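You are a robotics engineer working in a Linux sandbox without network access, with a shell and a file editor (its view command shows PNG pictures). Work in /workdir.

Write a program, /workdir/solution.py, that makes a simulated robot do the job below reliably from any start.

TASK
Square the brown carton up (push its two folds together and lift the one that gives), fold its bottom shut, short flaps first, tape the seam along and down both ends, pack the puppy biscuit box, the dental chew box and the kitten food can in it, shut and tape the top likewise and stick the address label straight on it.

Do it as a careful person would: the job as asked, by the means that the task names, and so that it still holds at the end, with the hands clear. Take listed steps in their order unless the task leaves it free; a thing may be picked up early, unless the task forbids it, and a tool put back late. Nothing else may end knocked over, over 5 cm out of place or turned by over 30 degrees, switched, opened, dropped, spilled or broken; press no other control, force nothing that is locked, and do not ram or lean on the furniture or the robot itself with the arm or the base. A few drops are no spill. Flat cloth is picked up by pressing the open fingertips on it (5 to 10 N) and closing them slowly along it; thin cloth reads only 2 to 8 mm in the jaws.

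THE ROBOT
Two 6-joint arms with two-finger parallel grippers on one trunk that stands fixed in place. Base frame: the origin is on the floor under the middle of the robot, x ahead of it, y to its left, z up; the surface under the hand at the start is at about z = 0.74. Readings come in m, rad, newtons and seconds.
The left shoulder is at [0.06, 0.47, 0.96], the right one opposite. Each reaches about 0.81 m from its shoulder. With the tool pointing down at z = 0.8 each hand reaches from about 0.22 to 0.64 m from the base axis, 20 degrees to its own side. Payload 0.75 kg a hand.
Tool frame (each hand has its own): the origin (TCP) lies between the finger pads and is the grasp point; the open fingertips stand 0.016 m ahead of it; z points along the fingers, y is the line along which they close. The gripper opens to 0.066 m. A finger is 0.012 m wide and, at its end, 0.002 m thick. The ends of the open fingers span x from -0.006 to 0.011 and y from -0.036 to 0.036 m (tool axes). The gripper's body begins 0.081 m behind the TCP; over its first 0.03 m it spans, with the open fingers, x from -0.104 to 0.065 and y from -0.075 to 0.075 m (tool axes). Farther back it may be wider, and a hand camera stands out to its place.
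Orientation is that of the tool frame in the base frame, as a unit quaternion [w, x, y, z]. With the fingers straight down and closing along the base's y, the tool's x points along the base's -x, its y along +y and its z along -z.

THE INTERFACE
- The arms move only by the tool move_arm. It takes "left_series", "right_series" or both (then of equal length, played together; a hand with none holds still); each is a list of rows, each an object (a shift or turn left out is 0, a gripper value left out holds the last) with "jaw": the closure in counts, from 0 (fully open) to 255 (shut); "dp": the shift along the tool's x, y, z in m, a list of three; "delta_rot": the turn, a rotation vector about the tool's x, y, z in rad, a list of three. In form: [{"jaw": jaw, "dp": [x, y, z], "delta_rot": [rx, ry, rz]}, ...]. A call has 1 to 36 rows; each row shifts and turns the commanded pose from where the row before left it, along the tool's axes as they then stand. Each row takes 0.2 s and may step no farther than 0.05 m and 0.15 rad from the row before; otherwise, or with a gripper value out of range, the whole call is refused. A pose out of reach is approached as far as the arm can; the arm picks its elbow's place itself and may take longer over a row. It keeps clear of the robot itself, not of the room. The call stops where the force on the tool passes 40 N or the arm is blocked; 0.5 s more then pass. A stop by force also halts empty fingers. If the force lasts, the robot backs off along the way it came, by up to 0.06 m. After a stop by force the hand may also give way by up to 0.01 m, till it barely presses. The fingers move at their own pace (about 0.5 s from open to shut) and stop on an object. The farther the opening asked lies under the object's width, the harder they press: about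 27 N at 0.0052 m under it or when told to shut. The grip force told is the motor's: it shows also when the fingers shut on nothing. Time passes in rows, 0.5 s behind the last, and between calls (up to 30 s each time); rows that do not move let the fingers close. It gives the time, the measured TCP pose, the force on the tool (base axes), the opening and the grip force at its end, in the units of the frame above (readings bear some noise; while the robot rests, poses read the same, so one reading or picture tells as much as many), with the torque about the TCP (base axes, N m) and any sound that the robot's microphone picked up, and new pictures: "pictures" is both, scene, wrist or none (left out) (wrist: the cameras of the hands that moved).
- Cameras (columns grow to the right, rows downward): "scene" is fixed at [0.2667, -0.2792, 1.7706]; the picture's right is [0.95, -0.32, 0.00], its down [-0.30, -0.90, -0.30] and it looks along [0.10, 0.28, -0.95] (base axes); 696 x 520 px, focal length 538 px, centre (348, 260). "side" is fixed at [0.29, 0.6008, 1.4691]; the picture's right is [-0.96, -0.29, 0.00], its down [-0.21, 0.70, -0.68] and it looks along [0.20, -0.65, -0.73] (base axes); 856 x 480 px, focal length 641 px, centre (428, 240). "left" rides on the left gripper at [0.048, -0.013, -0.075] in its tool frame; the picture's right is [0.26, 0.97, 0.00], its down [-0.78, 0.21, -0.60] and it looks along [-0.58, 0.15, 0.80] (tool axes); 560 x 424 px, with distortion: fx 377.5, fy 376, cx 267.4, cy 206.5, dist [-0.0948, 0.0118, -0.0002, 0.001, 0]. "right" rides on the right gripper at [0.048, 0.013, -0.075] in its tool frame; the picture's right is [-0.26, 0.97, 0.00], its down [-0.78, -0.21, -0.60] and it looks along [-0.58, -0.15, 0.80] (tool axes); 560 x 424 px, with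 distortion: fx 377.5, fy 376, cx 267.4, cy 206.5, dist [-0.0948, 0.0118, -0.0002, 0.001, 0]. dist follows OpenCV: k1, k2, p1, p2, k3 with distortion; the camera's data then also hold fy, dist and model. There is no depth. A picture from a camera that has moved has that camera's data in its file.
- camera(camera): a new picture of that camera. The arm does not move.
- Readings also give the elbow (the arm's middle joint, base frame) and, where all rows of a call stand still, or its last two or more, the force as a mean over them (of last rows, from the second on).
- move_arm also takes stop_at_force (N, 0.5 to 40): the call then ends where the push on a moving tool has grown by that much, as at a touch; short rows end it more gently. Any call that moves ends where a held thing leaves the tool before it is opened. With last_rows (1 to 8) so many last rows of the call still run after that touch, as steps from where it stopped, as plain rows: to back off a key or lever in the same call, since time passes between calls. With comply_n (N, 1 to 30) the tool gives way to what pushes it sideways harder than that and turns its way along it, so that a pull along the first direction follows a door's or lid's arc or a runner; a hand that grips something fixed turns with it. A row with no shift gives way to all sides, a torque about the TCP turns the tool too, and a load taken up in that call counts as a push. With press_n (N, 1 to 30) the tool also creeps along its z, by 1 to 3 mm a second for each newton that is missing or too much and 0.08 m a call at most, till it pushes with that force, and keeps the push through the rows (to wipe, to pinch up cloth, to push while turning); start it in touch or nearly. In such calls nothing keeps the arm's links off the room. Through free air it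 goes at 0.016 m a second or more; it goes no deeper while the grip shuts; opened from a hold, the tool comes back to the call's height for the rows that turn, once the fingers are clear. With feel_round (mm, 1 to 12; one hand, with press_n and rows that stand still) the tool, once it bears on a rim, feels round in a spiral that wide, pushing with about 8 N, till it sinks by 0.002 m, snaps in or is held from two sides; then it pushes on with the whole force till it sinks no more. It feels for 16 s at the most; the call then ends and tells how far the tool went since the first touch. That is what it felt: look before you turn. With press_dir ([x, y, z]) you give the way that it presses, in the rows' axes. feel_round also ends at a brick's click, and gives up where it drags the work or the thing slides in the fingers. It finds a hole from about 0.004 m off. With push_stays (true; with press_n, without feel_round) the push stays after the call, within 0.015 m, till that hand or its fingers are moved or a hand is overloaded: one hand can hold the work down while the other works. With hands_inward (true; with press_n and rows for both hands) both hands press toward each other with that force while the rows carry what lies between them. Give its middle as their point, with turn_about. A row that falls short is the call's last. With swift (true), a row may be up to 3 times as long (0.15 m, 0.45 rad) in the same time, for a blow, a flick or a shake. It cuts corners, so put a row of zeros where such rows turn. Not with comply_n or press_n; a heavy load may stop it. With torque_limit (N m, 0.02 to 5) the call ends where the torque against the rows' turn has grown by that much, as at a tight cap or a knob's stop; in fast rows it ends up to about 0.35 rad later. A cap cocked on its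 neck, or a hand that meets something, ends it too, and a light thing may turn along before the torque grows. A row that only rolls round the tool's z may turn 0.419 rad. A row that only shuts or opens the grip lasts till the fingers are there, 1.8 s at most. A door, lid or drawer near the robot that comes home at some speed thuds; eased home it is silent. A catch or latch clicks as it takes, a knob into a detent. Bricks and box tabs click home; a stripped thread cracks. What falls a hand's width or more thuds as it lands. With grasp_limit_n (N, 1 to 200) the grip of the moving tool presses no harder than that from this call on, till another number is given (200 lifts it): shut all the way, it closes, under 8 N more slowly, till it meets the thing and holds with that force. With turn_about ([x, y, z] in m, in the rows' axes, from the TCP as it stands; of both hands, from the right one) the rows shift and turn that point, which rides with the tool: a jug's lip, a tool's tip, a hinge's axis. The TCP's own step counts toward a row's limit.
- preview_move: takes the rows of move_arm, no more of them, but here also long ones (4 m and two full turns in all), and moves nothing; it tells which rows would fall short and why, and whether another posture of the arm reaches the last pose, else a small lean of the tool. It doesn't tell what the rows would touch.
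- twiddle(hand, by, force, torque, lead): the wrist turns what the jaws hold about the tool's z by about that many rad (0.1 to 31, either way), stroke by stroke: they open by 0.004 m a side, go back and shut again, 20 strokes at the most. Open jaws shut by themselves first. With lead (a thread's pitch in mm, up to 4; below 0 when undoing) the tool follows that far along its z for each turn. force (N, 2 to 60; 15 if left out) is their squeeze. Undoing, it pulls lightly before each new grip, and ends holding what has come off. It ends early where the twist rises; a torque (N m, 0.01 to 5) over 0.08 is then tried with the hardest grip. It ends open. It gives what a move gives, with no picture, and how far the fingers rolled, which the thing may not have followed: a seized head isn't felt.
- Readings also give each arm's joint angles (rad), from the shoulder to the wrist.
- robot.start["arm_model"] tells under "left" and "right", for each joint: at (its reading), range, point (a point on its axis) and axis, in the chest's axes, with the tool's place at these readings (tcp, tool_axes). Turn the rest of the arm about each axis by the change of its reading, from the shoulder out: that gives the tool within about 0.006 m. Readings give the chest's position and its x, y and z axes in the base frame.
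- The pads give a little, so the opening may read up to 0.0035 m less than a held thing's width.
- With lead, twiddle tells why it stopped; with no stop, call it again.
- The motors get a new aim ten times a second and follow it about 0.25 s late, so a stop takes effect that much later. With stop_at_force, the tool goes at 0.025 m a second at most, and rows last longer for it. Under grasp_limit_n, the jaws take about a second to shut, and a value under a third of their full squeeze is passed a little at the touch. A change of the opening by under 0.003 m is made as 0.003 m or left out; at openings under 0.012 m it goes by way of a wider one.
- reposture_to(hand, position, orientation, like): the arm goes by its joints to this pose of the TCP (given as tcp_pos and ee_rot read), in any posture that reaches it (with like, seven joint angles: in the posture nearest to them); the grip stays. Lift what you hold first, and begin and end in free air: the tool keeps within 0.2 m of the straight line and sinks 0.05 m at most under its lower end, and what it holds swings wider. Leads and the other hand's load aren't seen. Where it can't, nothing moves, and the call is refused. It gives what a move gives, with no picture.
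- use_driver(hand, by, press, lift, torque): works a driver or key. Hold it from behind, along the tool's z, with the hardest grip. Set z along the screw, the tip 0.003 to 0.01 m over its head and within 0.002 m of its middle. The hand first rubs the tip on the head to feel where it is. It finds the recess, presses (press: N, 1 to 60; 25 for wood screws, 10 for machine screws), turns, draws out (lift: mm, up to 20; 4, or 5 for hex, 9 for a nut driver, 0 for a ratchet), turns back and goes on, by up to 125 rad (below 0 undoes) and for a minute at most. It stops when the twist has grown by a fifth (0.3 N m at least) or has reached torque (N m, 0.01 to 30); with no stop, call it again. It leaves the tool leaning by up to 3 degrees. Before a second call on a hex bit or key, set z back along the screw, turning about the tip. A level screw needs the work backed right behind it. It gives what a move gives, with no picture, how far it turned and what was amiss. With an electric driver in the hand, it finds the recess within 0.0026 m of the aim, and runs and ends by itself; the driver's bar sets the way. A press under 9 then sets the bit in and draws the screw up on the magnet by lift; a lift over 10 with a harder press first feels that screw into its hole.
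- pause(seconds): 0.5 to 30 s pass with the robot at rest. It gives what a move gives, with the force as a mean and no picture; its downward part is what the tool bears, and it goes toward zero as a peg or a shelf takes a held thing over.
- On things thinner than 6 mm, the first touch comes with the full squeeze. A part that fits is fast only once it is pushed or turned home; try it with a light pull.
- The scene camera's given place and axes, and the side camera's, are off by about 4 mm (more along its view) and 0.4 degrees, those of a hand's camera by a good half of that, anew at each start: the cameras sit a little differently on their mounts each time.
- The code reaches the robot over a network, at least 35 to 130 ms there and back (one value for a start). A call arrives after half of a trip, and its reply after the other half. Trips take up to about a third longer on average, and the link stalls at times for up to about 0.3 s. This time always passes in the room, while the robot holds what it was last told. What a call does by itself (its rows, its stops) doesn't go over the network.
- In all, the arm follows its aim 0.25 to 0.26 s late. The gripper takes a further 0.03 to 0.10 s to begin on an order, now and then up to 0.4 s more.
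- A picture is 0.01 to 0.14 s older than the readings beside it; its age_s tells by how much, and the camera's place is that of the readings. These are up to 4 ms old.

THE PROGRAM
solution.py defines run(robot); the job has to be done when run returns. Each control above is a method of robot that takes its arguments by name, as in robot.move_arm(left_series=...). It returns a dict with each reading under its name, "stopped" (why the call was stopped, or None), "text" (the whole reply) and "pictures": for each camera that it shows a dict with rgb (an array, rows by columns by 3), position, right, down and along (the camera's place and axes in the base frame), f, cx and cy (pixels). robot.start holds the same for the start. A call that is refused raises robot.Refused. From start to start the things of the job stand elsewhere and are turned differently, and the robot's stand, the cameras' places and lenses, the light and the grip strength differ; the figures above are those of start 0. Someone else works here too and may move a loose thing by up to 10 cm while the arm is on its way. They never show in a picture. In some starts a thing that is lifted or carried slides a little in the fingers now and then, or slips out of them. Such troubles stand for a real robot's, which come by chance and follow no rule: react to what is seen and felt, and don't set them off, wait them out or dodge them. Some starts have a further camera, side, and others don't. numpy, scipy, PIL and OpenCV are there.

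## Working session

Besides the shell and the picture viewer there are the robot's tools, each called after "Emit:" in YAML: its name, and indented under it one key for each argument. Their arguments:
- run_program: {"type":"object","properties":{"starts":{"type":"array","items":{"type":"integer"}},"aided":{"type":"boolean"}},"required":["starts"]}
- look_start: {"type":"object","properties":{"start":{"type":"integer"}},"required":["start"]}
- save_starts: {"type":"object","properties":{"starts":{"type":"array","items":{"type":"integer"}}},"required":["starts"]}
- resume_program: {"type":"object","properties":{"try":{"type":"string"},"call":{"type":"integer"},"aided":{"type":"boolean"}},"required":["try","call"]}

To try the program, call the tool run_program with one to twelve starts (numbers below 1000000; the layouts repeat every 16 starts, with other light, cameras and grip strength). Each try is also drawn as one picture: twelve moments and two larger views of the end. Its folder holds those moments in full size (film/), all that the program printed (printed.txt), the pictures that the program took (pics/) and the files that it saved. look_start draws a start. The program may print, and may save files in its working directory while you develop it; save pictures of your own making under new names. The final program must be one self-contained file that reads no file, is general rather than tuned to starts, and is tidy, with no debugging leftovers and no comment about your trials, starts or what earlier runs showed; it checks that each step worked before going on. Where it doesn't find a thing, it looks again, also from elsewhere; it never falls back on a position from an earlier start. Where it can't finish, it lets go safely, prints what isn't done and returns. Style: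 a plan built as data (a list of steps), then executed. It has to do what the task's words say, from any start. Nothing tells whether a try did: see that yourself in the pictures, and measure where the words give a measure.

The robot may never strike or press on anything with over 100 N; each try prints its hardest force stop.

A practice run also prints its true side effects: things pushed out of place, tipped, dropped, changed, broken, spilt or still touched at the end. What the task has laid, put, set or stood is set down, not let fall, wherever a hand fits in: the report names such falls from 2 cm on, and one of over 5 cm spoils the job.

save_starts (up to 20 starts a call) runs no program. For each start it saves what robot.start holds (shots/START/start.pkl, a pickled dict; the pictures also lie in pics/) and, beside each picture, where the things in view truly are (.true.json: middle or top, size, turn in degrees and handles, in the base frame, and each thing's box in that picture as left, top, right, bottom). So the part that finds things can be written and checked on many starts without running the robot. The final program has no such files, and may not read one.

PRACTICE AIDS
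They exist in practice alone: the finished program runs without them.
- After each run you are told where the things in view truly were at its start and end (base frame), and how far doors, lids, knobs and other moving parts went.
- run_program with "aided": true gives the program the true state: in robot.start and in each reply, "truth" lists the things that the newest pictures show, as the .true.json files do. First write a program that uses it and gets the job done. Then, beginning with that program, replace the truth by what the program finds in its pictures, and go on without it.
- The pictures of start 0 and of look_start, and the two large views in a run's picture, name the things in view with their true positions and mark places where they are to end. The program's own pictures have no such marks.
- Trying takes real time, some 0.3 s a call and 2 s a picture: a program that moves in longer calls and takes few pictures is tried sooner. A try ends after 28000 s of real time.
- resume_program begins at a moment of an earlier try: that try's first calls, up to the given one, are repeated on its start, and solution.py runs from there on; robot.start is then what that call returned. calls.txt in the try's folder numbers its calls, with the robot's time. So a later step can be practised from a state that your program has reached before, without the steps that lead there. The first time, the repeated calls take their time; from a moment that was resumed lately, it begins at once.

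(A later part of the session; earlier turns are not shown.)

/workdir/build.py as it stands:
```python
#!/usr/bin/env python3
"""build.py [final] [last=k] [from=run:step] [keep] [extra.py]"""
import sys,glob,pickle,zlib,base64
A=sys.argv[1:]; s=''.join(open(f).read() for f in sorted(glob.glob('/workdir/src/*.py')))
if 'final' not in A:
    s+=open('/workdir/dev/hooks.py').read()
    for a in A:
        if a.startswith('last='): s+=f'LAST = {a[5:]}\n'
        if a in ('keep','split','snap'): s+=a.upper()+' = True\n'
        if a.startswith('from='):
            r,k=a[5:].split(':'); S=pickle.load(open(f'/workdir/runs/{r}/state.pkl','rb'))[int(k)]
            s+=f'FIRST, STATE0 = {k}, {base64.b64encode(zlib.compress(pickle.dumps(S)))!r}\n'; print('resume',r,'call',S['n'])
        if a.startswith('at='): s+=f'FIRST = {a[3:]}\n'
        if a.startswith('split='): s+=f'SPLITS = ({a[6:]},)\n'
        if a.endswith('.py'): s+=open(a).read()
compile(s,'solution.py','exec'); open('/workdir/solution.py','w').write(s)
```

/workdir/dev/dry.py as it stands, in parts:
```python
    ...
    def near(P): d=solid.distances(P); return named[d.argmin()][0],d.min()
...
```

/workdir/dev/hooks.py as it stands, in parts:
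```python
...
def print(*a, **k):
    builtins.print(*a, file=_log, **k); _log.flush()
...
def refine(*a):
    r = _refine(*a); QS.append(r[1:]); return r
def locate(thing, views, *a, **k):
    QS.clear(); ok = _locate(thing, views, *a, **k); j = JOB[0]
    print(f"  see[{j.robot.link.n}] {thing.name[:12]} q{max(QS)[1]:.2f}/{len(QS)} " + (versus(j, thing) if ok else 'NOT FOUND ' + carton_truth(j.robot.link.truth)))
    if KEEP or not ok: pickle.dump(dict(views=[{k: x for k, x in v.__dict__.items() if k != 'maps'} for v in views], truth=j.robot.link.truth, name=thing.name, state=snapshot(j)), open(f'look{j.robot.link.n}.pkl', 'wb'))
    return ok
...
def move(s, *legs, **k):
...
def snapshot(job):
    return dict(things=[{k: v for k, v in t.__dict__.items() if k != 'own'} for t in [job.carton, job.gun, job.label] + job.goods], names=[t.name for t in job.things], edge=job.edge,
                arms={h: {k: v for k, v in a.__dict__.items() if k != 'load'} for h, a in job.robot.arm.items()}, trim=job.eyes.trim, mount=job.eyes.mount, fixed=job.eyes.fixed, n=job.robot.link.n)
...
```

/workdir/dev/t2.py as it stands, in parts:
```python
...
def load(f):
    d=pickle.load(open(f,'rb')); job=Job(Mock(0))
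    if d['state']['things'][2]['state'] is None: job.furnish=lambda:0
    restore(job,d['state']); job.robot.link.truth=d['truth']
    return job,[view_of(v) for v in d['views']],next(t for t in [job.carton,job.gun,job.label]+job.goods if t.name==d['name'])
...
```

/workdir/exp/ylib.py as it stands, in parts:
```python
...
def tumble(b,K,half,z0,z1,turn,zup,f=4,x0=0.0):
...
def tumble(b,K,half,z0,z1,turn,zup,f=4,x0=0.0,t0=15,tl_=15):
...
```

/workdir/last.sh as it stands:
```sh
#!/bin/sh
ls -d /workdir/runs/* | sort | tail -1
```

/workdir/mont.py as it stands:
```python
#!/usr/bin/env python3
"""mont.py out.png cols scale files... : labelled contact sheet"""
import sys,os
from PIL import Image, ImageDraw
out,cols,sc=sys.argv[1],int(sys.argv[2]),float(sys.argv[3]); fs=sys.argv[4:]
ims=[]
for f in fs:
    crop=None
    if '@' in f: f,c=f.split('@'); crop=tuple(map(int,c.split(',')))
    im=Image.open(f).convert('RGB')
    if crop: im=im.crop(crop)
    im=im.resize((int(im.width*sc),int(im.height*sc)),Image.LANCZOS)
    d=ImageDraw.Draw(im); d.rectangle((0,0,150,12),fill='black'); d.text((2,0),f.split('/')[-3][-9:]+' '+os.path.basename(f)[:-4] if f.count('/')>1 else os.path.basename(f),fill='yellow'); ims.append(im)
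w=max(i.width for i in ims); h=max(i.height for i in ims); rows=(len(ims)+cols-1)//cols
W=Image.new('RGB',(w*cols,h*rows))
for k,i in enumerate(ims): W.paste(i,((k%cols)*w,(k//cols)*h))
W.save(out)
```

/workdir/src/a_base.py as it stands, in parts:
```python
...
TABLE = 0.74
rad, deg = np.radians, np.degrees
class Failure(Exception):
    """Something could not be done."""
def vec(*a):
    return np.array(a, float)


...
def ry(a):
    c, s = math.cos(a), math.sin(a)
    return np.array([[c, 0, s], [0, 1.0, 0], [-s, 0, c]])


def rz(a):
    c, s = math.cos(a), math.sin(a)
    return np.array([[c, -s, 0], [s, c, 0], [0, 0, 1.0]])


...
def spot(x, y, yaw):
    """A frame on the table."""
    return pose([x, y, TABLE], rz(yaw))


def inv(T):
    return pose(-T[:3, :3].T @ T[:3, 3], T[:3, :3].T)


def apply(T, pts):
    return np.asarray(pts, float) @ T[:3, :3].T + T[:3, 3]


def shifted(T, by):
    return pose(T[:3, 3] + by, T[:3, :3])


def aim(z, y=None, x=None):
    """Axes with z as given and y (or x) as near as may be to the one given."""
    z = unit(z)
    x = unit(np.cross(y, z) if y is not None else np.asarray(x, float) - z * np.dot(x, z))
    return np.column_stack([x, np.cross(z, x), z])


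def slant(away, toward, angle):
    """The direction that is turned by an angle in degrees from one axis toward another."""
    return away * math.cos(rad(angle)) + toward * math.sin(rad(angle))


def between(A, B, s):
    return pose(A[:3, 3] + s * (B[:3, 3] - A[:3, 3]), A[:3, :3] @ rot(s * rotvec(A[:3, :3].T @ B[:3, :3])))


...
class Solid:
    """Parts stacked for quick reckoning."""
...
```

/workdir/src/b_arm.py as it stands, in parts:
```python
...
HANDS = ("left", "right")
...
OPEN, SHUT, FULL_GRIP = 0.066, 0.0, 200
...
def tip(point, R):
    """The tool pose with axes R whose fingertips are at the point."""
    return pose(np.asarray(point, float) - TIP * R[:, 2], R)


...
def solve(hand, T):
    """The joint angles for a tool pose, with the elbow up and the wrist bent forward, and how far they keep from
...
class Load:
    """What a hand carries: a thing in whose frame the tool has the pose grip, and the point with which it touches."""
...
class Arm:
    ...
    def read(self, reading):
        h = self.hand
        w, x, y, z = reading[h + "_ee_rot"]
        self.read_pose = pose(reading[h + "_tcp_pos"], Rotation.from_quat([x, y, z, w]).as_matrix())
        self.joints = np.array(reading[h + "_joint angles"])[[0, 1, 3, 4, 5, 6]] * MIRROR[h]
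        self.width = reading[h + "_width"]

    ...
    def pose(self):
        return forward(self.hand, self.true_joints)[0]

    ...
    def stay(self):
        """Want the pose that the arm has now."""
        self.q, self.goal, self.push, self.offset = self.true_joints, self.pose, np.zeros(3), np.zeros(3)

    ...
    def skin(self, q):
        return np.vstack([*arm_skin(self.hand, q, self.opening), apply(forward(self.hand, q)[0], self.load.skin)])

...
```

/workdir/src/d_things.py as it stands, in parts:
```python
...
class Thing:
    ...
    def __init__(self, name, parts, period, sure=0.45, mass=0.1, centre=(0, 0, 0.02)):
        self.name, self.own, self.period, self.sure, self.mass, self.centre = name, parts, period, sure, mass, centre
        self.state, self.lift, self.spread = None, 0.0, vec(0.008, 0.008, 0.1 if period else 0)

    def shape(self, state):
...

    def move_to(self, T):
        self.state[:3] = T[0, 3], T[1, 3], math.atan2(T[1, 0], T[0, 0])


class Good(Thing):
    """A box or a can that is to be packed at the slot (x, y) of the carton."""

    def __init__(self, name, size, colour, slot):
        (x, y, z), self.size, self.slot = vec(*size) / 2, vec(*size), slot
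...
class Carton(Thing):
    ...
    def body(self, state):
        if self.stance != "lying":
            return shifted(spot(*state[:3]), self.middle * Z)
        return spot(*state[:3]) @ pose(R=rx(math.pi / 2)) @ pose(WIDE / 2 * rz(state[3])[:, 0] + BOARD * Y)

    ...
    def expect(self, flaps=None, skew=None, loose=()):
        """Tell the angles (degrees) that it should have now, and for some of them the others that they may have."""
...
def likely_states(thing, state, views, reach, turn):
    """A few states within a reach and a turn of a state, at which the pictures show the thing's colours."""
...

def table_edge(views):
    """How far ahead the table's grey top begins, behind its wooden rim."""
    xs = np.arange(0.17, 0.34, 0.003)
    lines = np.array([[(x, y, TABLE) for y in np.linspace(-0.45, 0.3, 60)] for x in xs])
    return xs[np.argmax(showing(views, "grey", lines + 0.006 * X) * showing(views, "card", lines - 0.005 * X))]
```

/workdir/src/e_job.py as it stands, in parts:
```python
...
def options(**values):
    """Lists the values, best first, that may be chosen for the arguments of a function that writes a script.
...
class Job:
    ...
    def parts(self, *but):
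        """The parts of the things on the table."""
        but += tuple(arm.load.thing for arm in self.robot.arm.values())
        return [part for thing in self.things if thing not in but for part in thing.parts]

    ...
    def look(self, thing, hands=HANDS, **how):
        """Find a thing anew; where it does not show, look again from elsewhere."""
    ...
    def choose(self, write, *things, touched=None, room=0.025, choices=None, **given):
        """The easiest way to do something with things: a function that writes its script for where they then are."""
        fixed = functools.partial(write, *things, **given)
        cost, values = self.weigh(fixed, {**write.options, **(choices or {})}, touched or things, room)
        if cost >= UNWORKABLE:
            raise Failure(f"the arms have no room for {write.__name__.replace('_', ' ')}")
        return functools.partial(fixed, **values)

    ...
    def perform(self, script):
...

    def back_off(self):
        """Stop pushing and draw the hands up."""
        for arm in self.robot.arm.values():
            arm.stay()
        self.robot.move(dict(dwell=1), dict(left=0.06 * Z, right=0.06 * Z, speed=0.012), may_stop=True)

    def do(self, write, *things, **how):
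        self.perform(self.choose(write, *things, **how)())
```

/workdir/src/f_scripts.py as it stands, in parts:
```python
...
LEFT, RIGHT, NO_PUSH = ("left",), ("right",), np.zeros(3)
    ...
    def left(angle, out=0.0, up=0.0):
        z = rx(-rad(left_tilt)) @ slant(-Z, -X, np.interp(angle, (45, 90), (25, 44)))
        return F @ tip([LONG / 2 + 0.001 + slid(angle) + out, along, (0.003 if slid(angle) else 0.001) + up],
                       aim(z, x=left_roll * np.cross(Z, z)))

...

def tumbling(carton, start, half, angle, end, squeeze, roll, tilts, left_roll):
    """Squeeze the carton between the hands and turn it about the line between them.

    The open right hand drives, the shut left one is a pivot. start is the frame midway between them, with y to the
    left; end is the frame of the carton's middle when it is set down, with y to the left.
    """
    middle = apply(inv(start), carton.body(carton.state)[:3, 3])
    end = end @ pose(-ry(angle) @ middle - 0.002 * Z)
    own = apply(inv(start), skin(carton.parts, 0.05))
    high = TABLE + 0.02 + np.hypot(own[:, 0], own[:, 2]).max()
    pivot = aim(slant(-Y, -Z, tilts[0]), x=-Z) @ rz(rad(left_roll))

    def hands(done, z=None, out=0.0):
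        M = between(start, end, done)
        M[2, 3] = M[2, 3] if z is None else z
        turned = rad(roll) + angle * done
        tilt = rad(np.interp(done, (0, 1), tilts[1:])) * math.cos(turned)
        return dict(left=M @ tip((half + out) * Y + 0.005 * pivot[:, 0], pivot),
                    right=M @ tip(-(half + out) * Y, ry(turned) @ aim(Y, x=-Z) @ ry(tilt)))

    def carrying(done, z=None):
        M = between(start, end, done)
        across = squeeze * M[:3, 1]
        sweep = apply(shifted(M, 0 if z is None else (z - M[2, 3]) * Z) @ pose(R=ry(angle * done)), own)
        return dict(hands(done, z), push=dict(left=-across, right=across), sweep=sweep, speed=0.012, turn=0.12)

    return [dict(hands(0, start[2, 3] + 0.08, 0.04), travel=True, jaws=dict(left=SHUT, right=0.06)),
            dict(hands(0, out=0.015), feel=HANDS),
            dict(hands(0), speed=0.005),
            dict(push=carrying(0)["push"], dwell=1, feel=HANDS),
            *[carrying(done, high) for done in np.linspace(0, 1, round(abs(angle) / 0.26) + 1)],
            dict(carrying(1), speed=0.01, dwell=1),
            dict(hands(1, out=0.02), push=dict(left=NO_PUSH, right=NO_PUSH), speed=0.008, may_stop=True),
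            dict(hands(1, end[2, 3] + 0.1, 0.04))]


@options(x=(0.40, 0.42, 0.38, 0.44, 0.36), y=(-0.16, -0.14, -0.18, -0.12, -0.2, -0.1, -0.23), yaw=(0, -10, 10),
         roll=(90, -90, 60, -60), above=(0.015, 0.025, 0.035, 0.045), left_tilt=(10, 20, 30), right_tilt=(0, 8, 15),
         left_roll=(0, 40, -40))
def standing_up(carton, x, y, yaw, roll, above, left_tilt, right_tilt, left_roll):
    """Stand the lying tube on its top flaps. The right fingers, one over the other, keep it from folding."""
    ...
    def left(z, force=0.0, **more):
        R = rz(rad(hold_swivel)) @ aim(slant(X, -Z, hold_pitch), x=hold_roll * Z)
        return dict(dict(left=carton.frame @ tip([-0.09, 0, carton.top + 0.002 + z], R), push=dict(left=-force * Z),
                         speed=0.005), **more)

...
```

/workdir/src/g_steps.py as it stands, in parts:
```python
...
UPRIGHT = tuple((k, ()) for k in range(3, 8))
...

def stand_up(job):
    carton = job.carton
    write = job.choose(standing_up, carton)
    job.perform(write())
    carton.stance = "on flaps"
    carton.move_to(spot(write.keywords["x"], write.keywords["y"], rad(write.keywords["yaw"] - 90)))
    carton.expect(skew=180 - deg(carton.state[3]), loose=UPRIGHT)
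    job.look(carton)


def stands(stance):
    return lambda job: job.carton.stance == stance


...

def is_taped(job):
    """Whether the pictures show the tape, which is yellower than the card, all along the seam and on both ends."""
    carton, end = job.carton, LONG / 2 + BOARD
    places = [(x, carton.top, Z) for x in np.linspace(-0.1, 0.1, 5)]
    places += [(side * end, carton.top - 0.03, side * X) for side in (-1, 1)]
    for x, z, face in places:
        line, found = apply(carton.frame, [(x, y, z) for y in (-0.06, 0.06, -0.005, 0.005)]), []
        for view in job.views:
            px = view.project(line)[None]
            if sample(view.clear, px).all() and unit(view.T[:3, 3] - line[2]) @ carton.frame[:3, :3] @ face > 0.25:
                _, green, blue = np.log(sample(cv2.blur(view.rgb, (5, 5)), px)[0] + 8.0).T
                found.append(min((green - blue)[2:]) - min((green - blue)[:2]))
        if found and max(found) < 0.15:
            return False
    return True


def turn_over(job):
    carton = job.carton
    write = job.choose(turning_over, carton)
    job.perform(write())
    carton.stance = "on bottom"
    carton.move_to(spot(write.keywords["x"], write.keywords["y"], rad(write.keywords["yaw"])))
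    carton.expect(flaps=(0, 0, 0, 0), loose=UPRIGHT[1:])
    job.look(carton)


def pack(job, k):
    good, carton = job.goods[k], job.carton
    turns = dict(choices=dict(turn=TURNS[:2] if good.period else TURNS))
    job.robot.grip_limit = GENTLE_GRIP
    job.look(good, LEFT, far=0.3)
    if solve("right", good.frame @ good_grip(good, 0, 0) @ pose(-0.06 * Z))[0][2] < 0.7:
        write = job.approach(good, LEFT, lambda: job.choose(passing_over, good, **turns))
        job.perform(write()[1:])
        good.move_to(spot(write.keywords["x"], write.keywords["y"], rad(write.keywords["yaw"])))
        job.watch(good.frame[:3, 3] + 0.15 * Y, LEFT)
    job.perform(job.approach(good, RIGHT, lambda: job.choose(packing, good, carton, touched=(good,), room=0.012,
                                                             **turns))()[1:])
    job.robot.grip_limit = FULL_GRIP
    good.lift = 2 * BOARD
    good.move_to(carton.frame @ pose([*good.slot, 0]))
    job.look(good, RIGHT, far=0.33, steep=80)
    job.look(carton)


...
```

Emit:
resume_program:
  try: "107_start1"
  call: 201
  aided: true

```text
start 1: the program ran to its end; ended at 512 s after 28 calls; force stops 0; side effects: none; picture: runs/109_start1/film.png
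truly, at the start (base frame, m): brown carton middle [0.46, -0.113, 0.742], turned -90.0 degrees; puppy biscuit box middle [0.481, 0.086, 0.759], turned 70.0 degrees; brown carton inside top [0.415, -0.113, 0.828], turned -90.0 degrees; dental chew box middle [0.313, 0.223, 0.756], turned 93.0 degrees; kitten food can middle [0.317, 0.087, 0.759], turned 77.0 degrees; address label middle [0.575, 0.147, 0.815], turned -90.0 degrees; brown carton left bottom flap middle [0.37, -0.077, 0.749], turned to 0.0 degrees (shut 90.0, open 0.0); brown carton front bottom flap middle [0.366, -0.113, 0.742], turned to 0.0 degrees (shut 90.0, open 0.0); brown carton back bottom flap middle [0.366, -0.282, 0.752], turned to 0.0 degrees (shut 90.0, open 0.0); brown carton left wall middle [0.46, -0.077, 0.749], turned to 2.0 degrees (shut 90.0, open 0.0); orange ball middle [0.327, 0.301, 0.762], turned -90.0 degrees; brown carton right bottom flap middle [0.37, -0.318, 0.745], turned to -0.0 degrees (shut 90.0, open 0.0); brown carton back wall middle [0.46, -0.282, 0.752], turned to 178.0 degrees (shut 90.0, open 0.0); blue ball middle [0.389, 0.301, 0.762], turned -90.0 degrees; brown carton right wall middle [0.46, -0.318, 0.745], turned to 2.0 degrees (shut 90.0, open 0.0); brown carton left top flap middle [0.55, -0.077, 0.749], turned to 0.0 degrees (shut 90.0, open 0.0)
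truly, at the end (base frame, m): brown carton middle [0.402, -0.29, 0.792], turned -170.0 degrees; puppy biscuit box middle [0.481, 0.086, 0.759], turned 70.0 degrees; dental chew box middle [0.313, 0.223, 0.756], turned 93.0 degrees; kitten food can middle [0.317, 0.087, 0.759], turned 77.0 degrees; address label middle [0.575, 0.147, 0.815], turned -90.0 degrees; brown carton back wall middle [0.371, -0.12, 0.792], turned to 90.9 degrees (shut 90.0, open 0.0); brown carton front top flap middle [0.402, -0.289, 0.886], turned to 1.4 degrees (shut 90.0, open 0.0); brown carton back top flap middle [0.371, -0.12, 0.886], turned to 1.0 degrees (shut 90.0, open 0.0); brown carton front bottom flap middle [0.395, -0.248, 0.742], turned to 90.1 degrees (shut 90.0, open 0.0); brown carton right bottom flap middle [0.309, -0.218, 0.746], turned to 89.9 degrees (shut 90.0, open 0.0); brown carton left bottom flap middle [0.464, -0.192, 0.746], turned to 89.9 degrees (shut 90.0, open 0.0); brown carton left wall middle [0.507, -0.184, 0.792], turned to 89.1 degrees (shut 90.0, open 0.0); brown carton right wall middle [0.267, -0.225, 0.792], turned to 89.1 degrees (shut 90.0, open 0.0); brown carton left top flap middle [0.507, -0.184, 0.882], turned to 0.2 degrees (shut 90.0, open 0.0); brown carton right top flap middle [0.266, -0.226, 0.882], turned to -0.2 degrees (shut 90.0, open 0.0); red tape gun middle [0.476, -0.514, 0.769], turned 9.0 degrees
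truly, parts that move: brown carton left bottom flap turns from 90 (shut) to 0 (open) degrees: 0 at the start, 0 to 90 on the way, 89.9 at the end; brown carton front bottom flap turns from 90 (shut) to 0 (open) degrees: 0 at the start, 0 to 90.2 on the way, 90.1 at the end; brown carton back bottom flap turns from 90 (shut) to 0 (open) degrees: 0 at the start, 0 to 90.2 on the way, 90.2 at the end; brown carton left wall turns from 90 (shut) to 0 (open) degrees: 2 at the start, 2 to 89.1 on the way, 89.1 at the end; brown carton right bottom flap turns from 90 (shut) to 0 (open) degrees: -0 at the start, -0 to 90 on the way, 89.9 at the end; brown carton back wall turns from 90 (shut) to 0 (open) degrees: 178 at the start, 90.9 to 178 on the way, 90.9 at the end; brown carton right wall turns from 90 (shut) to 0 (open) degrees: 2 at the start, 2 to 89.1 on the way, 89.1 at the end; brown carton left top flap turns from 90 (shut) to 0 (open) degrees: 0 at the start, 0 to 0.2 on the way, 0.2 at the end
```

```bash
cd /workdir; d=$(./last.sh); cut -c1-125 $d/log.txt | head -30
```

```text
STEP 6 turn the carton over [180] t=0
   .[181] l[386,-92,980] m[-5,-4,33] F[3,-5,-1] w0 r[416,-310,982] m[1,6,13] F[0,1,-2] w60 C[403,-292,792] y-171 t90 wall=89 
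  see[189] brown carton q0.73/1 [390,-202] [10,90,4,5,1,1] err[2,4,1] 1.0 | C[403,-292,792] y-171 t90 wall=89 bb=90 fb=90 rb=
  plan lifting 0.1 way:(1, 14)
   .[192] l[372,-99,804] m[-1,2,-3] F[-1,3,2] w0 r[408,-304,809] m[0,0,1] F[-2,0,2] w60 C[403,-292,792] y-171 t90 wall=89 bb=
   .[193] l[374,-113,804] m[0,0,0] F[-2,3,2] w0 r[406,-290,809] m[0,0,0] F[3,-1,-3] w60 C[403,-291,792] y-171 t90 wall=89 bb=
   .[194] l[374,-113,804] m[1,-1,0] F[-5,16,3] w0 r[406,-290,809] m[-1,-1,-1] F[3,-11,-3] w60 C[403,-292,792] y-171 t90 wall=
   .[195] l[374,-113,924] m[3,0,2] F[1,7,-4] w0 r[406,-290,929] m[0,-1,0] F[1,-10,-2] w60 C[404,-290,907] y-171 t88 wall=89 b
   .[196] l[378,-113,924] m[0,-2,2] F[-4,14,0] w0 r[409,-289,929] m[0,-1,-2] F[-2,-9,0] w60 C[401,-291,908] y-172 t88 wall=89
   .[197] l[381,-112,924] m[-3,-2,0] F[-6,13,1] w0 r[412,-289,929] m[-1,-1,-1] F[0,-10,0] w60 C[399,-292,911] y-171 t90 wall=
   .[198] l[384,-112,924] m[-5,-3,-2] F[-6,15,0] w0 r[415,-288,929] m[0,-1,-1] F[2,-10,0] w60 C[398,-293,913] y-171 t91 wall=
   .[199] l[387,-111,924] m[-4,-3,1] F[-5,14,1] w0 r[418,-287,929] m[0,-1,-2] F[2,-10,0] w60 C[397,-294,916] y-171 t91 wall=8
   .[200] l[390,-111,924] m[-2,-2,3] F[-4,14,2] w0 r[421,-287,929] m[-1,-1,-2] F[4,-10,-4] w60 C[396,-293,921] y-172 t90 wall
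   .[201] l[390,-111,924] m[-2,-2,3] F[-5,15,1] w0 r[421,-287,929] m[0,-1,-1] F[4,-11,-4] w60 C[397,-293,921] y-172 t90 wall=
   .[202] l[387,-111,924] m[-1,-3,4] F[2,5,-3] w0 r[418,-287,929] m[1,-1,-1] F[-1,-9,1] w60 C[397,-293,917] y-171 t90 wall=89
   .[203] l[384,-112,924] m[1,-2,5] F[2,5,-3] w0 r[415,-288,929] m[1,-2,1] F[2,-11,-2] w60 C[398,-293,915] y-172 t89 wall=89 
   .[204] l[381,-112,924] m[1,-2,4] F[2,6,-2] w0 r[412,-289,929] m[1,-1,1] F[4,-10,-2] w60 C[400,-292,912] y-172 t89 wall=89 
   .[205] l[378,-113,924] m[3,-2,6] F[2,6,-2] w0 r[409,-289,929] m[1,-2,1] F[6,-9,-3] w60 C[402,-292,911] y-172 t88 wall=89 b
   .[206] l[374,-113,924] m[5,-1,5] F[2,7,-4] w0 r[406,-290,929] m[0,-1,0] F[5,-11,-2] w60 C[405,-290,907] y-171 t87 wall=89 
   .[207] l[374,-113,804] m[0,-1,2] F[-4,15,4] w0 r[406,-290,809] m[0,-1,1] F[-1,-11,2] w60 C[404,-292,792] y-171 t90 wall=89
   .[208] l[372,-99,804] m[2,-2,4] F[2,-3,-2] w0 r[408,-304,809] m[-1,0,0] F[-2,1,2] w60 C[402,-290,792] y-170 t90 wall=89 bb
Traceback (most recent call last):
  File "solution.py", line 2036, in run
    if not carry_out(job, step): print('NOT DONE', step.what); break
           ~~~~~~~~~^^^^^^^^^^^
  File "solution.py", line 1905, in carry_out
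    step.act(job)
    ~~~~~~~~^^^^^
  File "solution.py", line 2058, in turn_over
    raise KeyError
```

```bash
cd /workdir; python3 - <<'E'
import re
def sub(f, a, b, n=1):
    s=open(f).read(); assert s.count(a)>=1, (f,a); open(f,'w').write(s.replace(a,b) if n==0 else s.replace(a,b,n))
F='src/f_scripts.py'
s=open(F).read()
a=s.index('def tumbling'); b=s.index('@options(x=(0.40, 0.42, 0.38, 0.44, 0.36), y=(-0.16')
s=s[:a]+'''def tumbling(carton, start, half, angle, end, squeeze, roll, tilts, left_roll):
    """Squeeze the carton between the hands and turn it about the line between them, no higher than it needs.

    The open right hand drives, the shut left one is a pivot. start is the frame midway between them, with y to the
    left; end is the frame of the carton's middle when it is set down, with y to the left.
    """
    middle = apply(inv(start), carton.body(carton.state)[:3, 3])
    end = end @ pose(-ry(angle) @ middle - 0.002 * Z)
    own, shares = apply(inv(start), skin(carton.parts, 0.05)), np.linspace(0, 1, round(abs(angle) / 0.26) + 1)
    depths = [-(own @ ry(angle * done)[2]).min() for done in shares]
    pivot = aim(slant(-Y, -Z, tilts[0]), x=-Z) @ rz(rad(left_roll))

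    def midway(done, z=None):
        M = between(start, end, done)
        return M if z is None else shifted(M, (z - M[2, 3]) * Z)

    def hands(done, z=None, out=0.0):
        turned = rad(roll) + angle * done
        tilt = rad(np.interp(done, (0, 1), tilts[1:])) * math.cos(turned)
        return dict(left=midway(done, z) @ tip((half + out) * Y + 0.005 * pivot[:, 0], pivot),
                    right=midway(done, z) @ tip(-(half + out) * Y, ry(turned) @ aim(Y, x=-Z) @ ry(tilt)))

    def carrying(done, z=None):
        across = midway(done)[:3, 1]

        def held(robot):
            if (robot.right.miss - robot.left.miss) @ across > 0.016:
                raise Failure("the carton is not between the hands")

        return dict(hands(done, z), push=dict(left=-squeeze * across, right=squeeze * across), speed=0.012, turn=0.12,
                    sweep=apply(midway(done, z) @ pose(R=ry(angle * done)), own), check=held)

    return [dict(hands(0, start[2, 3] + 0.08, 0.04), travel=True, jaws=dict(left=SHUT, right=0.06)),
            dict(hands(0, out=0.015), feel=HANDS),
            dict(hands(0), speed=0.005),
            dict(push=carrying(0)["push"], dwell=1, feel=HANDS),
            *[carrying(done, TABLE + 0.022 + max(depths[k:])) for k, done in enumerate(shares)],
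            dict(carrying(1), speed=0.008, dwell=1),
            dict(hands(1, out=0.02), push=dict(left=NO_PUSH, right=NO_PUSH), speed=0.008, may_stop=True),
            dict(hands(1, end[2, 3] + 0.1, 0.04))]


'''+s[b:]
open(F,'w').write(s)

D='src/d_things.py'
sub(D,"self.state, self.lift, self.spread = None, 0.0, vec(0.008, 0.008, 0.1 if period else 0)",
      "self.state, self.lift, self.spread = None, 0.0, vec(0.008, 0.008, 0.1 if period else 0)\n        self.doubts = []")
sub(D,'''    def move_to(self, T):
        self.state[:3] = T[0, 3], T[1, 3], math.atan2(T[1, 0], T[0, 0])
''','''    def move_to(self, T):
        self.state[:3] = T[0, 3], T[1, 3], math.atan2(T[1, 0], T[0, 0])

    def doubt(self):
        """Before its state is changed: till it is seen again, it may also have stayed as it is."""
        doubts, self.doubts = self.doubts, []
        self.doubts = [copy.deepcopy(self)] + doubts
''')
s=open(D).read()
a=s.index('def locate'); b=s.index('def table_edge')
s=s[:a]+'''def search(thing, views, others, near, reach, turn):
    """As refine, for the thing's best state where it is believed to be, or else round there or round near."""
    found = [] if near is not None else [refine(thing, thing.state, views, others)]
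    if not found or found[0][2] < thing.sure + 0.12:
        states = likely_states(thing, thing.state if near is None else near, views, reach, turn)
        found += [refine(thing, state, views, others) for state in states]
    return max(found, key=lambda result: result[1])


def locate(thing, views, others, near=None, reach=(0.12, 0.12), turn=0.6):
    """Find a thing in pictures and settle the doubts about it. Returns whether it was found."""
    others = [Solid(others)] if others else []
    found = [(guess, *search(guess, views, others, near, reach, turn)) for guess in [thing] + thing.doubts]
    guess, state, _, quality = max(found, key=lambda result: result[2])
    if quality >= thing.sure:
        vars(thing).update(vars(guess), state=state, doubts=[])
    return quality >= thing.sure


'''+s[b:]
open(D,'w').write(s)

E='src/e_job.py'
sub(E,"return [part for thing in self.things if thing not in but for part in thing.parts]",
      "return [part for thing in self.things if thing not in but for guess in [thing] + thing.doubts\n                for part in guess.parts]")
s=open(E).read()
a=s.index('    def back_off'); b=s.index('    def do(self')
s=s[:a]+'''    def back_off(self):
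        """Stop pushing, let go of what is pinched, and draw the hands back and up as far as they reach."""
        robot, ways = self.robot, {}
        for hand, arm in robot.arm.items():
            arm.stay()
            if arm.load.thing and arm.width < 0.004:
                arm.load = Load()
            if not arm.load.thing and arm.opening < arm.width - 0.002:
                arm.opening = min(OPEN, arm.width + 0.014)
            ways[hand] = [arm.goal]
            for shift in [-0.01 * arm.goal[:3, 2]] * (0 if arm.load.thing else 3) + [0.01 * Z] * 7:
                if solve(hand, shifted(ways[hand][-1], shift))[1] > 0.1:
                    ways[hand].append(shifted(ways[hand][-1], shift))
        robot.move(dict(dwell=3), may_stop=True)
        robot.move(ways, may_stop=True)

'''+s[b:]
open(E,'w').write(s)

G='src/g_steps.py'
s=open(G).read()
a=s.index('def stand_up'); b=s.index('def stands')
s=s[:a]+'''def tumble(job, writer, stance, turn, **angles):
    """Turn the carton on to another side and see how it has come to stand."""
    carton = job.carton
    write = job.choose(writer, carton)
    try:
        job.perform(write())
    finally:
        carton.doubt()
        carton.stance = stance
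        carton.move_to(spot(write.keywords["x"], write.keywords["y"], rad(write.keywords["yaw"] + turn)))
        carton.expect(**angles)
    job.look(carton)


def stand_up(job):
    tumble(job, standing_up, "on flaps", -90, skew=180 - deg(job.carton.state[3]), loose=UPRIGHT)


def turn_over(job):
    tumble(job, turning_over, "on bottom", 0, flaps=(0, 0, 0, 0), loose=UPRIGHT[1:])


'''+s[b:]
a=s.index('def turn_over',s.index('def is_taped')); b=s.index('def pack(')
s=s[:a]+s[b:]
s=s.replace('''            step.act(job)
            if step.done(job):
                return True
        except Failure as failure:
            print(f"Trouble, trying to {step.what}: {failure}.")
            try:
                job.back_off()
                job.look(job.carton)
            except Failure as failure:
                print(f"Could not recover: {failure}.")
                return False
''','''            step.act(job)
        except Failure as failure:
            print(f"Trouble, trying to {step.what}: {failure}.")
            try:
                job.back_off()
                job.look(job.carton)
            except Failure as failure:
                print(f"Could not recover: {failure}.")
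                return False
        if step.done(job):
            return True
''')
open(G,'w').write(s)
H='dev/hooks.py'
sub(H,"if k != 'own'} for t in","if k not in ('own', 'doubts')} for t in")
E
./build.py from=106_start1:6 last=10
```

```text
resume 106_start1 call 180
```

Emit:
resume_program:
  try: "106_start1"
  call: 180
  aided: true

```text
start 1: the program ran to its end; ended at 596 s after 102 calls; force stops 1, the hardest at 46 N; side effects: wj biscuits was dropped, not set down; puppy biscuit box was let fall 14 cm into its place; picture: runs/110_start1/film.png
truly, at the start (base frame, m): brown carton middle [0.46, -0.113, 0.742], turned -90.0 degrees; puppy biscuit box middle [0.481, 0.086, 0.759], turned 70.0 degrees; brown carton inside top [0.415, -0.113, 0.828], turned -90.0 degrees; dental chew box middle [0.313, 0.223, 0.756], turned 93.0 degrees; kitten food can middle [0.317, 0.087, 0.759], turned 77.0 degrees; address label middle [0.575, 0.147, 0.815], turned -90.0 degrees; brown carton left bottom flap middle [0.37, -0.077, 0.749], turned to 0.0 degrees (shut 90.0, open 0.0); brown carton front bottom flap middle [0.366, -0.113, 0.742], turned to 0.0 degrees (shut 90.0, open 0.0); brown carton back bottom flap middle [0.366, -0.282, 0.752], turned to 0.0 degrees (shut 90.0, open 0.0); brown carton left wall middle [0.46, -0.077, 0.749], turned to 2.0 degrees (shut 90.0, open 0.0); orange ball middle [0.327, 0.301, 0.762], turned -90.0 degrees; brown carton right bottom flap middle [0.37, -0.318, 0.745], turned to -0.0 degrees (shut 90.0, open 0.0); brown carton back wall middle [0.46, -0.282, 0.752], turned to 178.0 degrees (shut 90.0, open 0.0); blue ball middle [0.389, 0.301, 0.762], turned -90.0 degrees; brown carton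 right wall middle [0.46, -0.318, 0.745], turned to 2.0 degrees (shut 90.0, open 0.0); brown carton left top flap middle [0.55, -0.077, 0.749], turned to 0.0 degrees (shut 90.0, open 0.0)
truly, at the end (base frame, m): brown carton middle [0.347, -0.331, 0.792], turned -175.0 degrees; puppy biscuit box middle [0.359, -0.272, 0.765], turned -172.0 degrees; brown carton inside top [0.339, -0.244, 0.748], turned -175.0 degrees; dental chew box middle [0.313, 0.223, 0.756], turned 93.0 degrees; kitten food can middle [0.317, 0.087, 0.759], turned 77.0 degrees; address label middle [0.577, 0.147, 0.825], turned -90.0 degrees; brown carton front top flap middle [0.347, -0.325, 0.886], turned to 7.0 degrees (shut 90.0, open 0.0); brown carton back top flap middle [0.33, -0.157, 0.886], turned to -0.8 degrees (shut 90.0, open 0.0); brown carton right top flap middle [0.216, -0.255, 0.882], turned to -1.3 degrees (shut 90.0, open 0.0); brown carton left top flap middle [0.46, -0.233, 0.882], turned to -0.0 degrees (shut 90.0, open 0.0); brown carton back wall middle [0.33, -0.158, 0.792], turned to 90.6 degrees (shut 90.0, open 0.0); brown carton right wall middle [0.217, -0.255, 0.792], turned to 89.4 degrees (shut 90.0, open 0.0); brown carton right bottom flap middle [0.26, -0.251, 0.745], turned to 89.8 degrees (shut 90.0, open 0.0); brown carton front bottom flap middle [0.343, -0.287, 0.742], turned to 90.1 degrees (shut 90.0, open 0.0); brown carton left wall middle [0.46, -0.233, 0.792], turned to 89.4 degrees (shut 90.0, open 0.0); brown carton back bottom flap middle [0.334, -0.201, 0.742], turned to 90.1 degrees (shut 90.0, open 0.0)
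truly, parts that move: brown carton left bottom flap turns from 90 (shut) to 0 (open) degrees: 0 at the start, 0 to 90 on the way, 89.8 at the end; brown carton front bottom flap turns from 90 (shut) to 0 (open) degrees: 0 at the start, 0 to 90.2 on the way, 90.1 at the end; brown carton back bottom flap turns from 90 (shut) to 0 (open) degrees: 0 at the start, 0 to 90.3 on the way, 90.1 at the end; brown carton left wall turns from 90 (shut) to 0 (open) degrees: 2 at the start, 2 to 89.4 on the way, 89.4 at the end; brown carton right bottom flap turns from 90 (shut) to 0 (open) degrees: -0 at the start, -0 to 90 on the way, 89.8 at the end; brown carton back wall turns from 90 (shut) to 0 (open) degrees: 178 at the start, 90.6 to 178 on the way, 90.6 at the end; brown carton right wall turns from 90 (shut) to 0 (open) degrees: 2 at the start, 2 to 89.5 on the way, 89.4 at the end; brown carton left top flap turns from 90 (shut) to 0 (open) degrees: 0 at the start, -0.1 to 0 on the way, -0 at the end
```

```bash
cd /workdir; d=$(./last.sh); cut -c1-125 $d/log.txt | head -70
```

```text
STEP 6 turn the carton over [180] t=0
  plan turning_over 0.3 x:0.42 y:-0.22 yaw:10 way:(-1, 166) left_tilt:20 last_tilt:22
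   .[182] l[430,-9,856] m[2,4,1] F[-5,4,1] w0 r[329,-193,861] m[-1,-2,0] F[0,-1,2] w60 C[334,-183,876] y-29 t90 wall=89 bb=90
   .[183] l[423,-22,856] m[1,-3,0] F[0,13,2] w0 r[337,-180,861] m[0,-1,-2] F[-7,-10,-2] w60 C[335,-184,877] y-29 t90 wall=89 
   .[184] l[423,-22,928] m[-2,0,0] F[5,6,-3] w0 r[337,-180,932] m[2,-1,5] F[-2,-7,-4] w60 C[337,-183,954] y-31 t97 wall=89 bb
   .[185] l[422,-30,928] m[0,1,1] F[10,3,-2] w0 r[344,-192,932] m[-1,2,1] F[-6,-8,1] w60 C[338,-191,950] y-27 t96 wall=89 bb=
   .[186] l[420,-38,928] m[-2,0,2] F[10,4,-3] w0 r[352,-204,932] m[-2,1,1] F[-6,-7,1] w60 C[341,-202,949] y-24 t94 wall=89 bb
   .[187] l[419,-46,928] m[-1,0,3] F[8,5,-1] w0 r[360,-216,932] m[-3,1,1] F[-5,-8,2] w60 C[344,-212,947] y-20 t93 wall=89 bb=
   .[188] l[417,-54,923] m[-1,-1,3] F[5,5,-2] w0 r[369,-227,928] m[-3,1,0] F[-4,-8,1] w60 C[348,-224,938] y-17 t91 wall=89 bb
   .[189] l[416,-63,907] m[-3,-1,-1] F[2,7,2] w0 r[377,-238,912] m[-1,1,0] F[-4,-8,1] w60 C[356,-236,918] y-11 t91 wall=89 bb
   .[190] l[414,-71,898] m[-3,0,-1] F[1,9,2] w0 r[385,-249,903] m[-1,1,0] F[-2,-7,0] w60 C[363,-248,905] y80 t91 wall=89 bb=9
   .[191] l[413,-81,898] m[-2,-1,3] F[6,4,-2] w0 r[394,-259,903] m[-1,0,-1] F[-3,-8,0] w60 C[371,-260,901] y170 t92 wall=89 b
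   .[192] l[411,-90,898] m[-1,0,3] F[4,6,-1] w0 r[402,-270,903] m[-1,1,2] F[1,-9,-2] w60 C[382,-271,899] y175 t93 wall=89 bb=
   .[193] l[409,-100,892] m[-1,0,2] F[0,9,1] w0 r[410,-279,897] m[0,1,3] F[0,-9,-2] w60 C[393,-282,891] y178 t95 wall=89 bb=9
   .[194] l[408,-110,877] m[-2,0,1] F[1,6,2] w0 r[419,-289,882] m[-2,2,1] F[-1,-6,2] w60 C[431,-298,825] y-174 t100 wall=90 b
   .[195] l[406,-120,854] m[-1,-2,5] F[-4,11,3] w0 r[427,-299,859] m[-4,5,3] F[-1,-7,2] w60 C[442,-296,792] y-173 t90 wall=89
   .[196] l[404,-131,826] m[6,1,7] F[-1,14,1] w0 r[435,-308,831] m[-3,1,1] F[-1,-8,1] w60 C[447,-305,792] y-170 t90 wall=89 b
   .[197] l[404,-131,802] m[0,0,4] F[-4,12,3] w0 r[435,-308,807] m[-2,1,1] F[-1,-8,2] w60 C[448,-306,792] y-170 t90 wall=89 b
   .[198] l[401,-111,802] m[1,0,3] F[3,-4,-2] w0 r[439,-327,807] m[0,-2,0] F[-2,0,0] w60 C[449,-304,792] y-170 t90 wall=89 bb
   .[199] l[397,-91,902] m[-1,-1,3] F[2,-3,-3] w0 r[442,-347,907] m[0,-2,0] F[0,0,-2] w60 C[449,-304,792] y-170 t90 wall=89 b
  see[204] brown carton q0.74/4 [436,-214] [11,90,3,10,1,4] err[3,5,1] 1.2 | C[449,-304,792] y-170 t90 wall=89 bb=90 fb=90 rb
STEP 7 pack the puppy biscuit box [204] t=473.6
  see[208] puppy biscui q0.76/1 [479,93] -110 err[-2,7] -0.2 z0.759 t0
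  plan passing_over 0.4 
  see[210] puppy biscui q0.62/1 [481,95] -109 err[0,9] 0.6 z0.759 t0
   .[211] l[481,95,790] m[1,1,-2] F[1,0,2] w66 C[449,-304,792] y-170 t90 wall=89  
   .[212] l[481,95,755] m[3,1,2] F[1,0,1] w66 C[449,-304,792] y-170 t90 wall=89  
   .[213] l[481,95,755] m[1,2,1] F[2,-1,8] w50 C[449,-304,792] y-170 t90 wall=89  
   .[214] l[481,95,835] m[2,2,3] F[1,1,-3] w50 C[449,-304,792] y-170 t90 wall=89  
   .[216] l[340,-40,784] m[1,0,0] F[1,-1,0] w50 C[449,-304,792] y-170 t90 wall=89 bb=90 fb=90 lb=90 rb=90  
   MOVED [217] puppy biscuit box [343,-44,784]->[343,-43,759]
   .[217] l[340,-40,754] m[0,0,4] F[-3,7,8] w50 C[449,-304,792] y-170 t90 wall=89 bb=90 fb=90 lb=90 rb=90  
   .[218] l[340,-40,754] m[0,0,0] F[0,1,1] w64 C[449,-304,792] y-170 t90 wall=89 bb=90 fb=90 lb=90 rb=90  
   .[219] l[340,-40,834] m[1,0,3] F[0,-1,-1] w64 C[449,-304,792] y-170 t90 wall=89 bb=90 fb=90 lb=90 rb=90  
  plan packing 0.6 roll:14 aside:-0.005
  see[222] puppy biscui q0.55/3 [340,-38] -0 err[-3,5] 0.9 z0.759 t0
   .[223] r[340,-38,790] m[0,-2,1] F[1,0,1] w66 C[449,-304,792] y-170 t90 wall=89 bb=90 fb=90  
   .[224] r[340,-38,755] m[-1,-1,-1] F[1,0,1] w66 C[449,-304,792] y-170 t90 wall=89 bb=90 fb=90  
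   .[225] r[340,-38,755] m[-2,-2,-2] F[-1,-1,5] w50 C[449,-304,792] y-170 t90 wall=89 bb=90 fb=90  
   .[226] r[340,-38,835] m[-2,0,3] F[0,0,-2] w50 C[449,-304,792] y-170 t90 wall=89 bb=90 fb=90  
   .[228] r[443,-253,876] m[-1,-2,-1] F[-1,0,0] w50 C[449,-304,792] y-170 t90 wall=89 bb=90 fb=90  
   TXT 229 stopped in row 10 (right hand): the force on the tool passed its limit at 46 N (the readings are from after the st
   .[229] r[446,-240,822] m[0,0,0] F[-1,1,-2] w50 C[449,-304,792] y-170 t90 wall=89 bb=90 fb=90 ft=7  
Trouble, trying to pack the puppy biscuit box: a move was stopped (stopped in row 10 (right hand): the force on the tool pass
   .[230]  C[449,-304,792] y-170 t90 wall=89 bb=90 fb=90 ft=7  
   .[231] l[245,236,1044] m[2,1,6] F[0,0,-1] w64 r[446,-240,892] m[3,3,10] F[2,1,-2] w50 C[449,-304,792] y-170 t90 wall=89 bb
  see[238] brown carton q0.68/1 [434,-214] [11,90,7,11,1,-1] err[1,3,1] 0.3 | C[450,-303,792] y-169 t90 wall=89 bb=90 fb=90 f
  see[242] puppy biscui q0.27/5 NOT FOUND C[450,-303,792] y-169 t90 wall=89 fb=90 ft=7 rb=90 
  see[246] puppy biscui q0.23/5 NOT FOUND C[450,-303,792] y-169 t90 wall=89 ft=7 rb=90 
  see[250] puppy biscui q0.24/5 NOT FOUND C[450,-303,792] y-169 t90 wall=89 bb=90 fb=90 ft=7 rb=90 
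Trouble, trying to pack the puppy biscuit box: the puppy biscuit box is not to be seen.
   .[251]  C[450,-303,792] y-169 t90 wall=89 bb=90 fb=90 ft=7 rb=90  
   .[252] l[244,38,1187] m[0,0,-2] F[-4,4,-4] w64 r[308,-305,1084] m[1,-1,1] F[-2,-1,-2] w66 C[450,-303,792] y-169 t90 wall=8
  see[257] brown carton q0.66/1 [434,-213] [11,90,8,10,-2,-1] err[1,4,1] 0.5 | C[450,-303,792] y-169 t90 wall=89 bb=90 fb=90 
  see[261] puppy biscui q0.32/5 NOT FOUND C[450,-303,792] y-169 t90 wall=89 fb=90 ft=7 rb=90 
  see[265] puppy biscui q0.55/5 [359,-235] -23 err[-96,8] -36.0 z0.765 t3
  plan packing 3.4 turn:180 end:180 aside:-0.005
  see[267] puppy biscui q0.42/5 NOT FOUND C[440,-306,792] y-170 t90 wall=89 bb=90 fb=90 ft=7 lb=90 rb=90 rt=-3 
   MOVED [268] puppy biscuit box [446,-247,765]->[359,-272,765]
  see[271] puppy biscui q0.24/5 NOT FOUND C[347,-331,792] y-175 t90 wall=89 bb=90 fb=90 ft=7 rb=90 
  see[275] puppy biscui q0.56/4 [586,-515] -4 err[227,-243] -11.7 z0.765 t3
  plan packing 3523.3 pitch:20 along:0.015 aside:-0.005
Trouble, trying to pack the puppy biscuit box: the arms have no room for packing.
   .[276]  C[347,-331,792] y-175 t90 ft=7  
   .[277] l[423,189,1117] m[0,1,-2] F[-6,1,-2] w64 r[335,-444,1104] m[2,-1,0] F[-2,0,-3] w66 C[347,-331,792] y-175 t90 wall=8
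  see[282] brown carton q0.68/4 [341,-241] [6,90,3,10,-2,7] err[3,3,1] 1.1 | C[347,-331,792] y-175 t90 wall=89 bb=90 fb=90 ft
NOT DONE pack the puppy biscuit box
END [282] t=595.8
```

```bash
cd /workdir; d=$(./last.sh); ls $d/pics/*.png | xargs -n1 basename | tr '\n' ' ' | cut -c1-700; echo; ls $d/film | tr '\n' ' '; F=($(ls $d/pics/*_left.png)); S=($(ls $d/pics/*_side.png)); python3 mont.py v/a.png 3 0.9 ${F[1]} ${F[2]} ${F[3]} ${S[1]}@200,0,760,424 ${S[2]}@200,0,760,424 ${S[3]}@200,0,760,424
```

```text
216_side.png 238_left.png 239_right.png 240_scene.png 241_side.png 243_left.png 244_scene.png 245_side.png 247_left.png 260_right.png 274_left.png 275_right.png 276_scene.png 277_side.png 279_left.png 280_scene.png 281_side.png 283_left.png 284_scene.png 285_side.png 287_left.png 288_scene.png 289_side.png 293_left.png 294_right.png 295_scene.png 296_side.png 298_left.png 299_scene.png 300_side.png 302_left.png 303_scene.png 304_side.png 306_right.png 308_right.png 309_scene.png 310_side.png 312_right.png 313_scene.png 314_side.png 318_left.png 319_right.png 320_scene.png 321_side.png 

00_437s.png 01_460s.png 02_479s.png 03_509s.png 04_541s.png 05_543s.png 06_550s.png 07_562s.png 08_569s.png 09_582s.png 10_596s.png 11_596s.png 
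```

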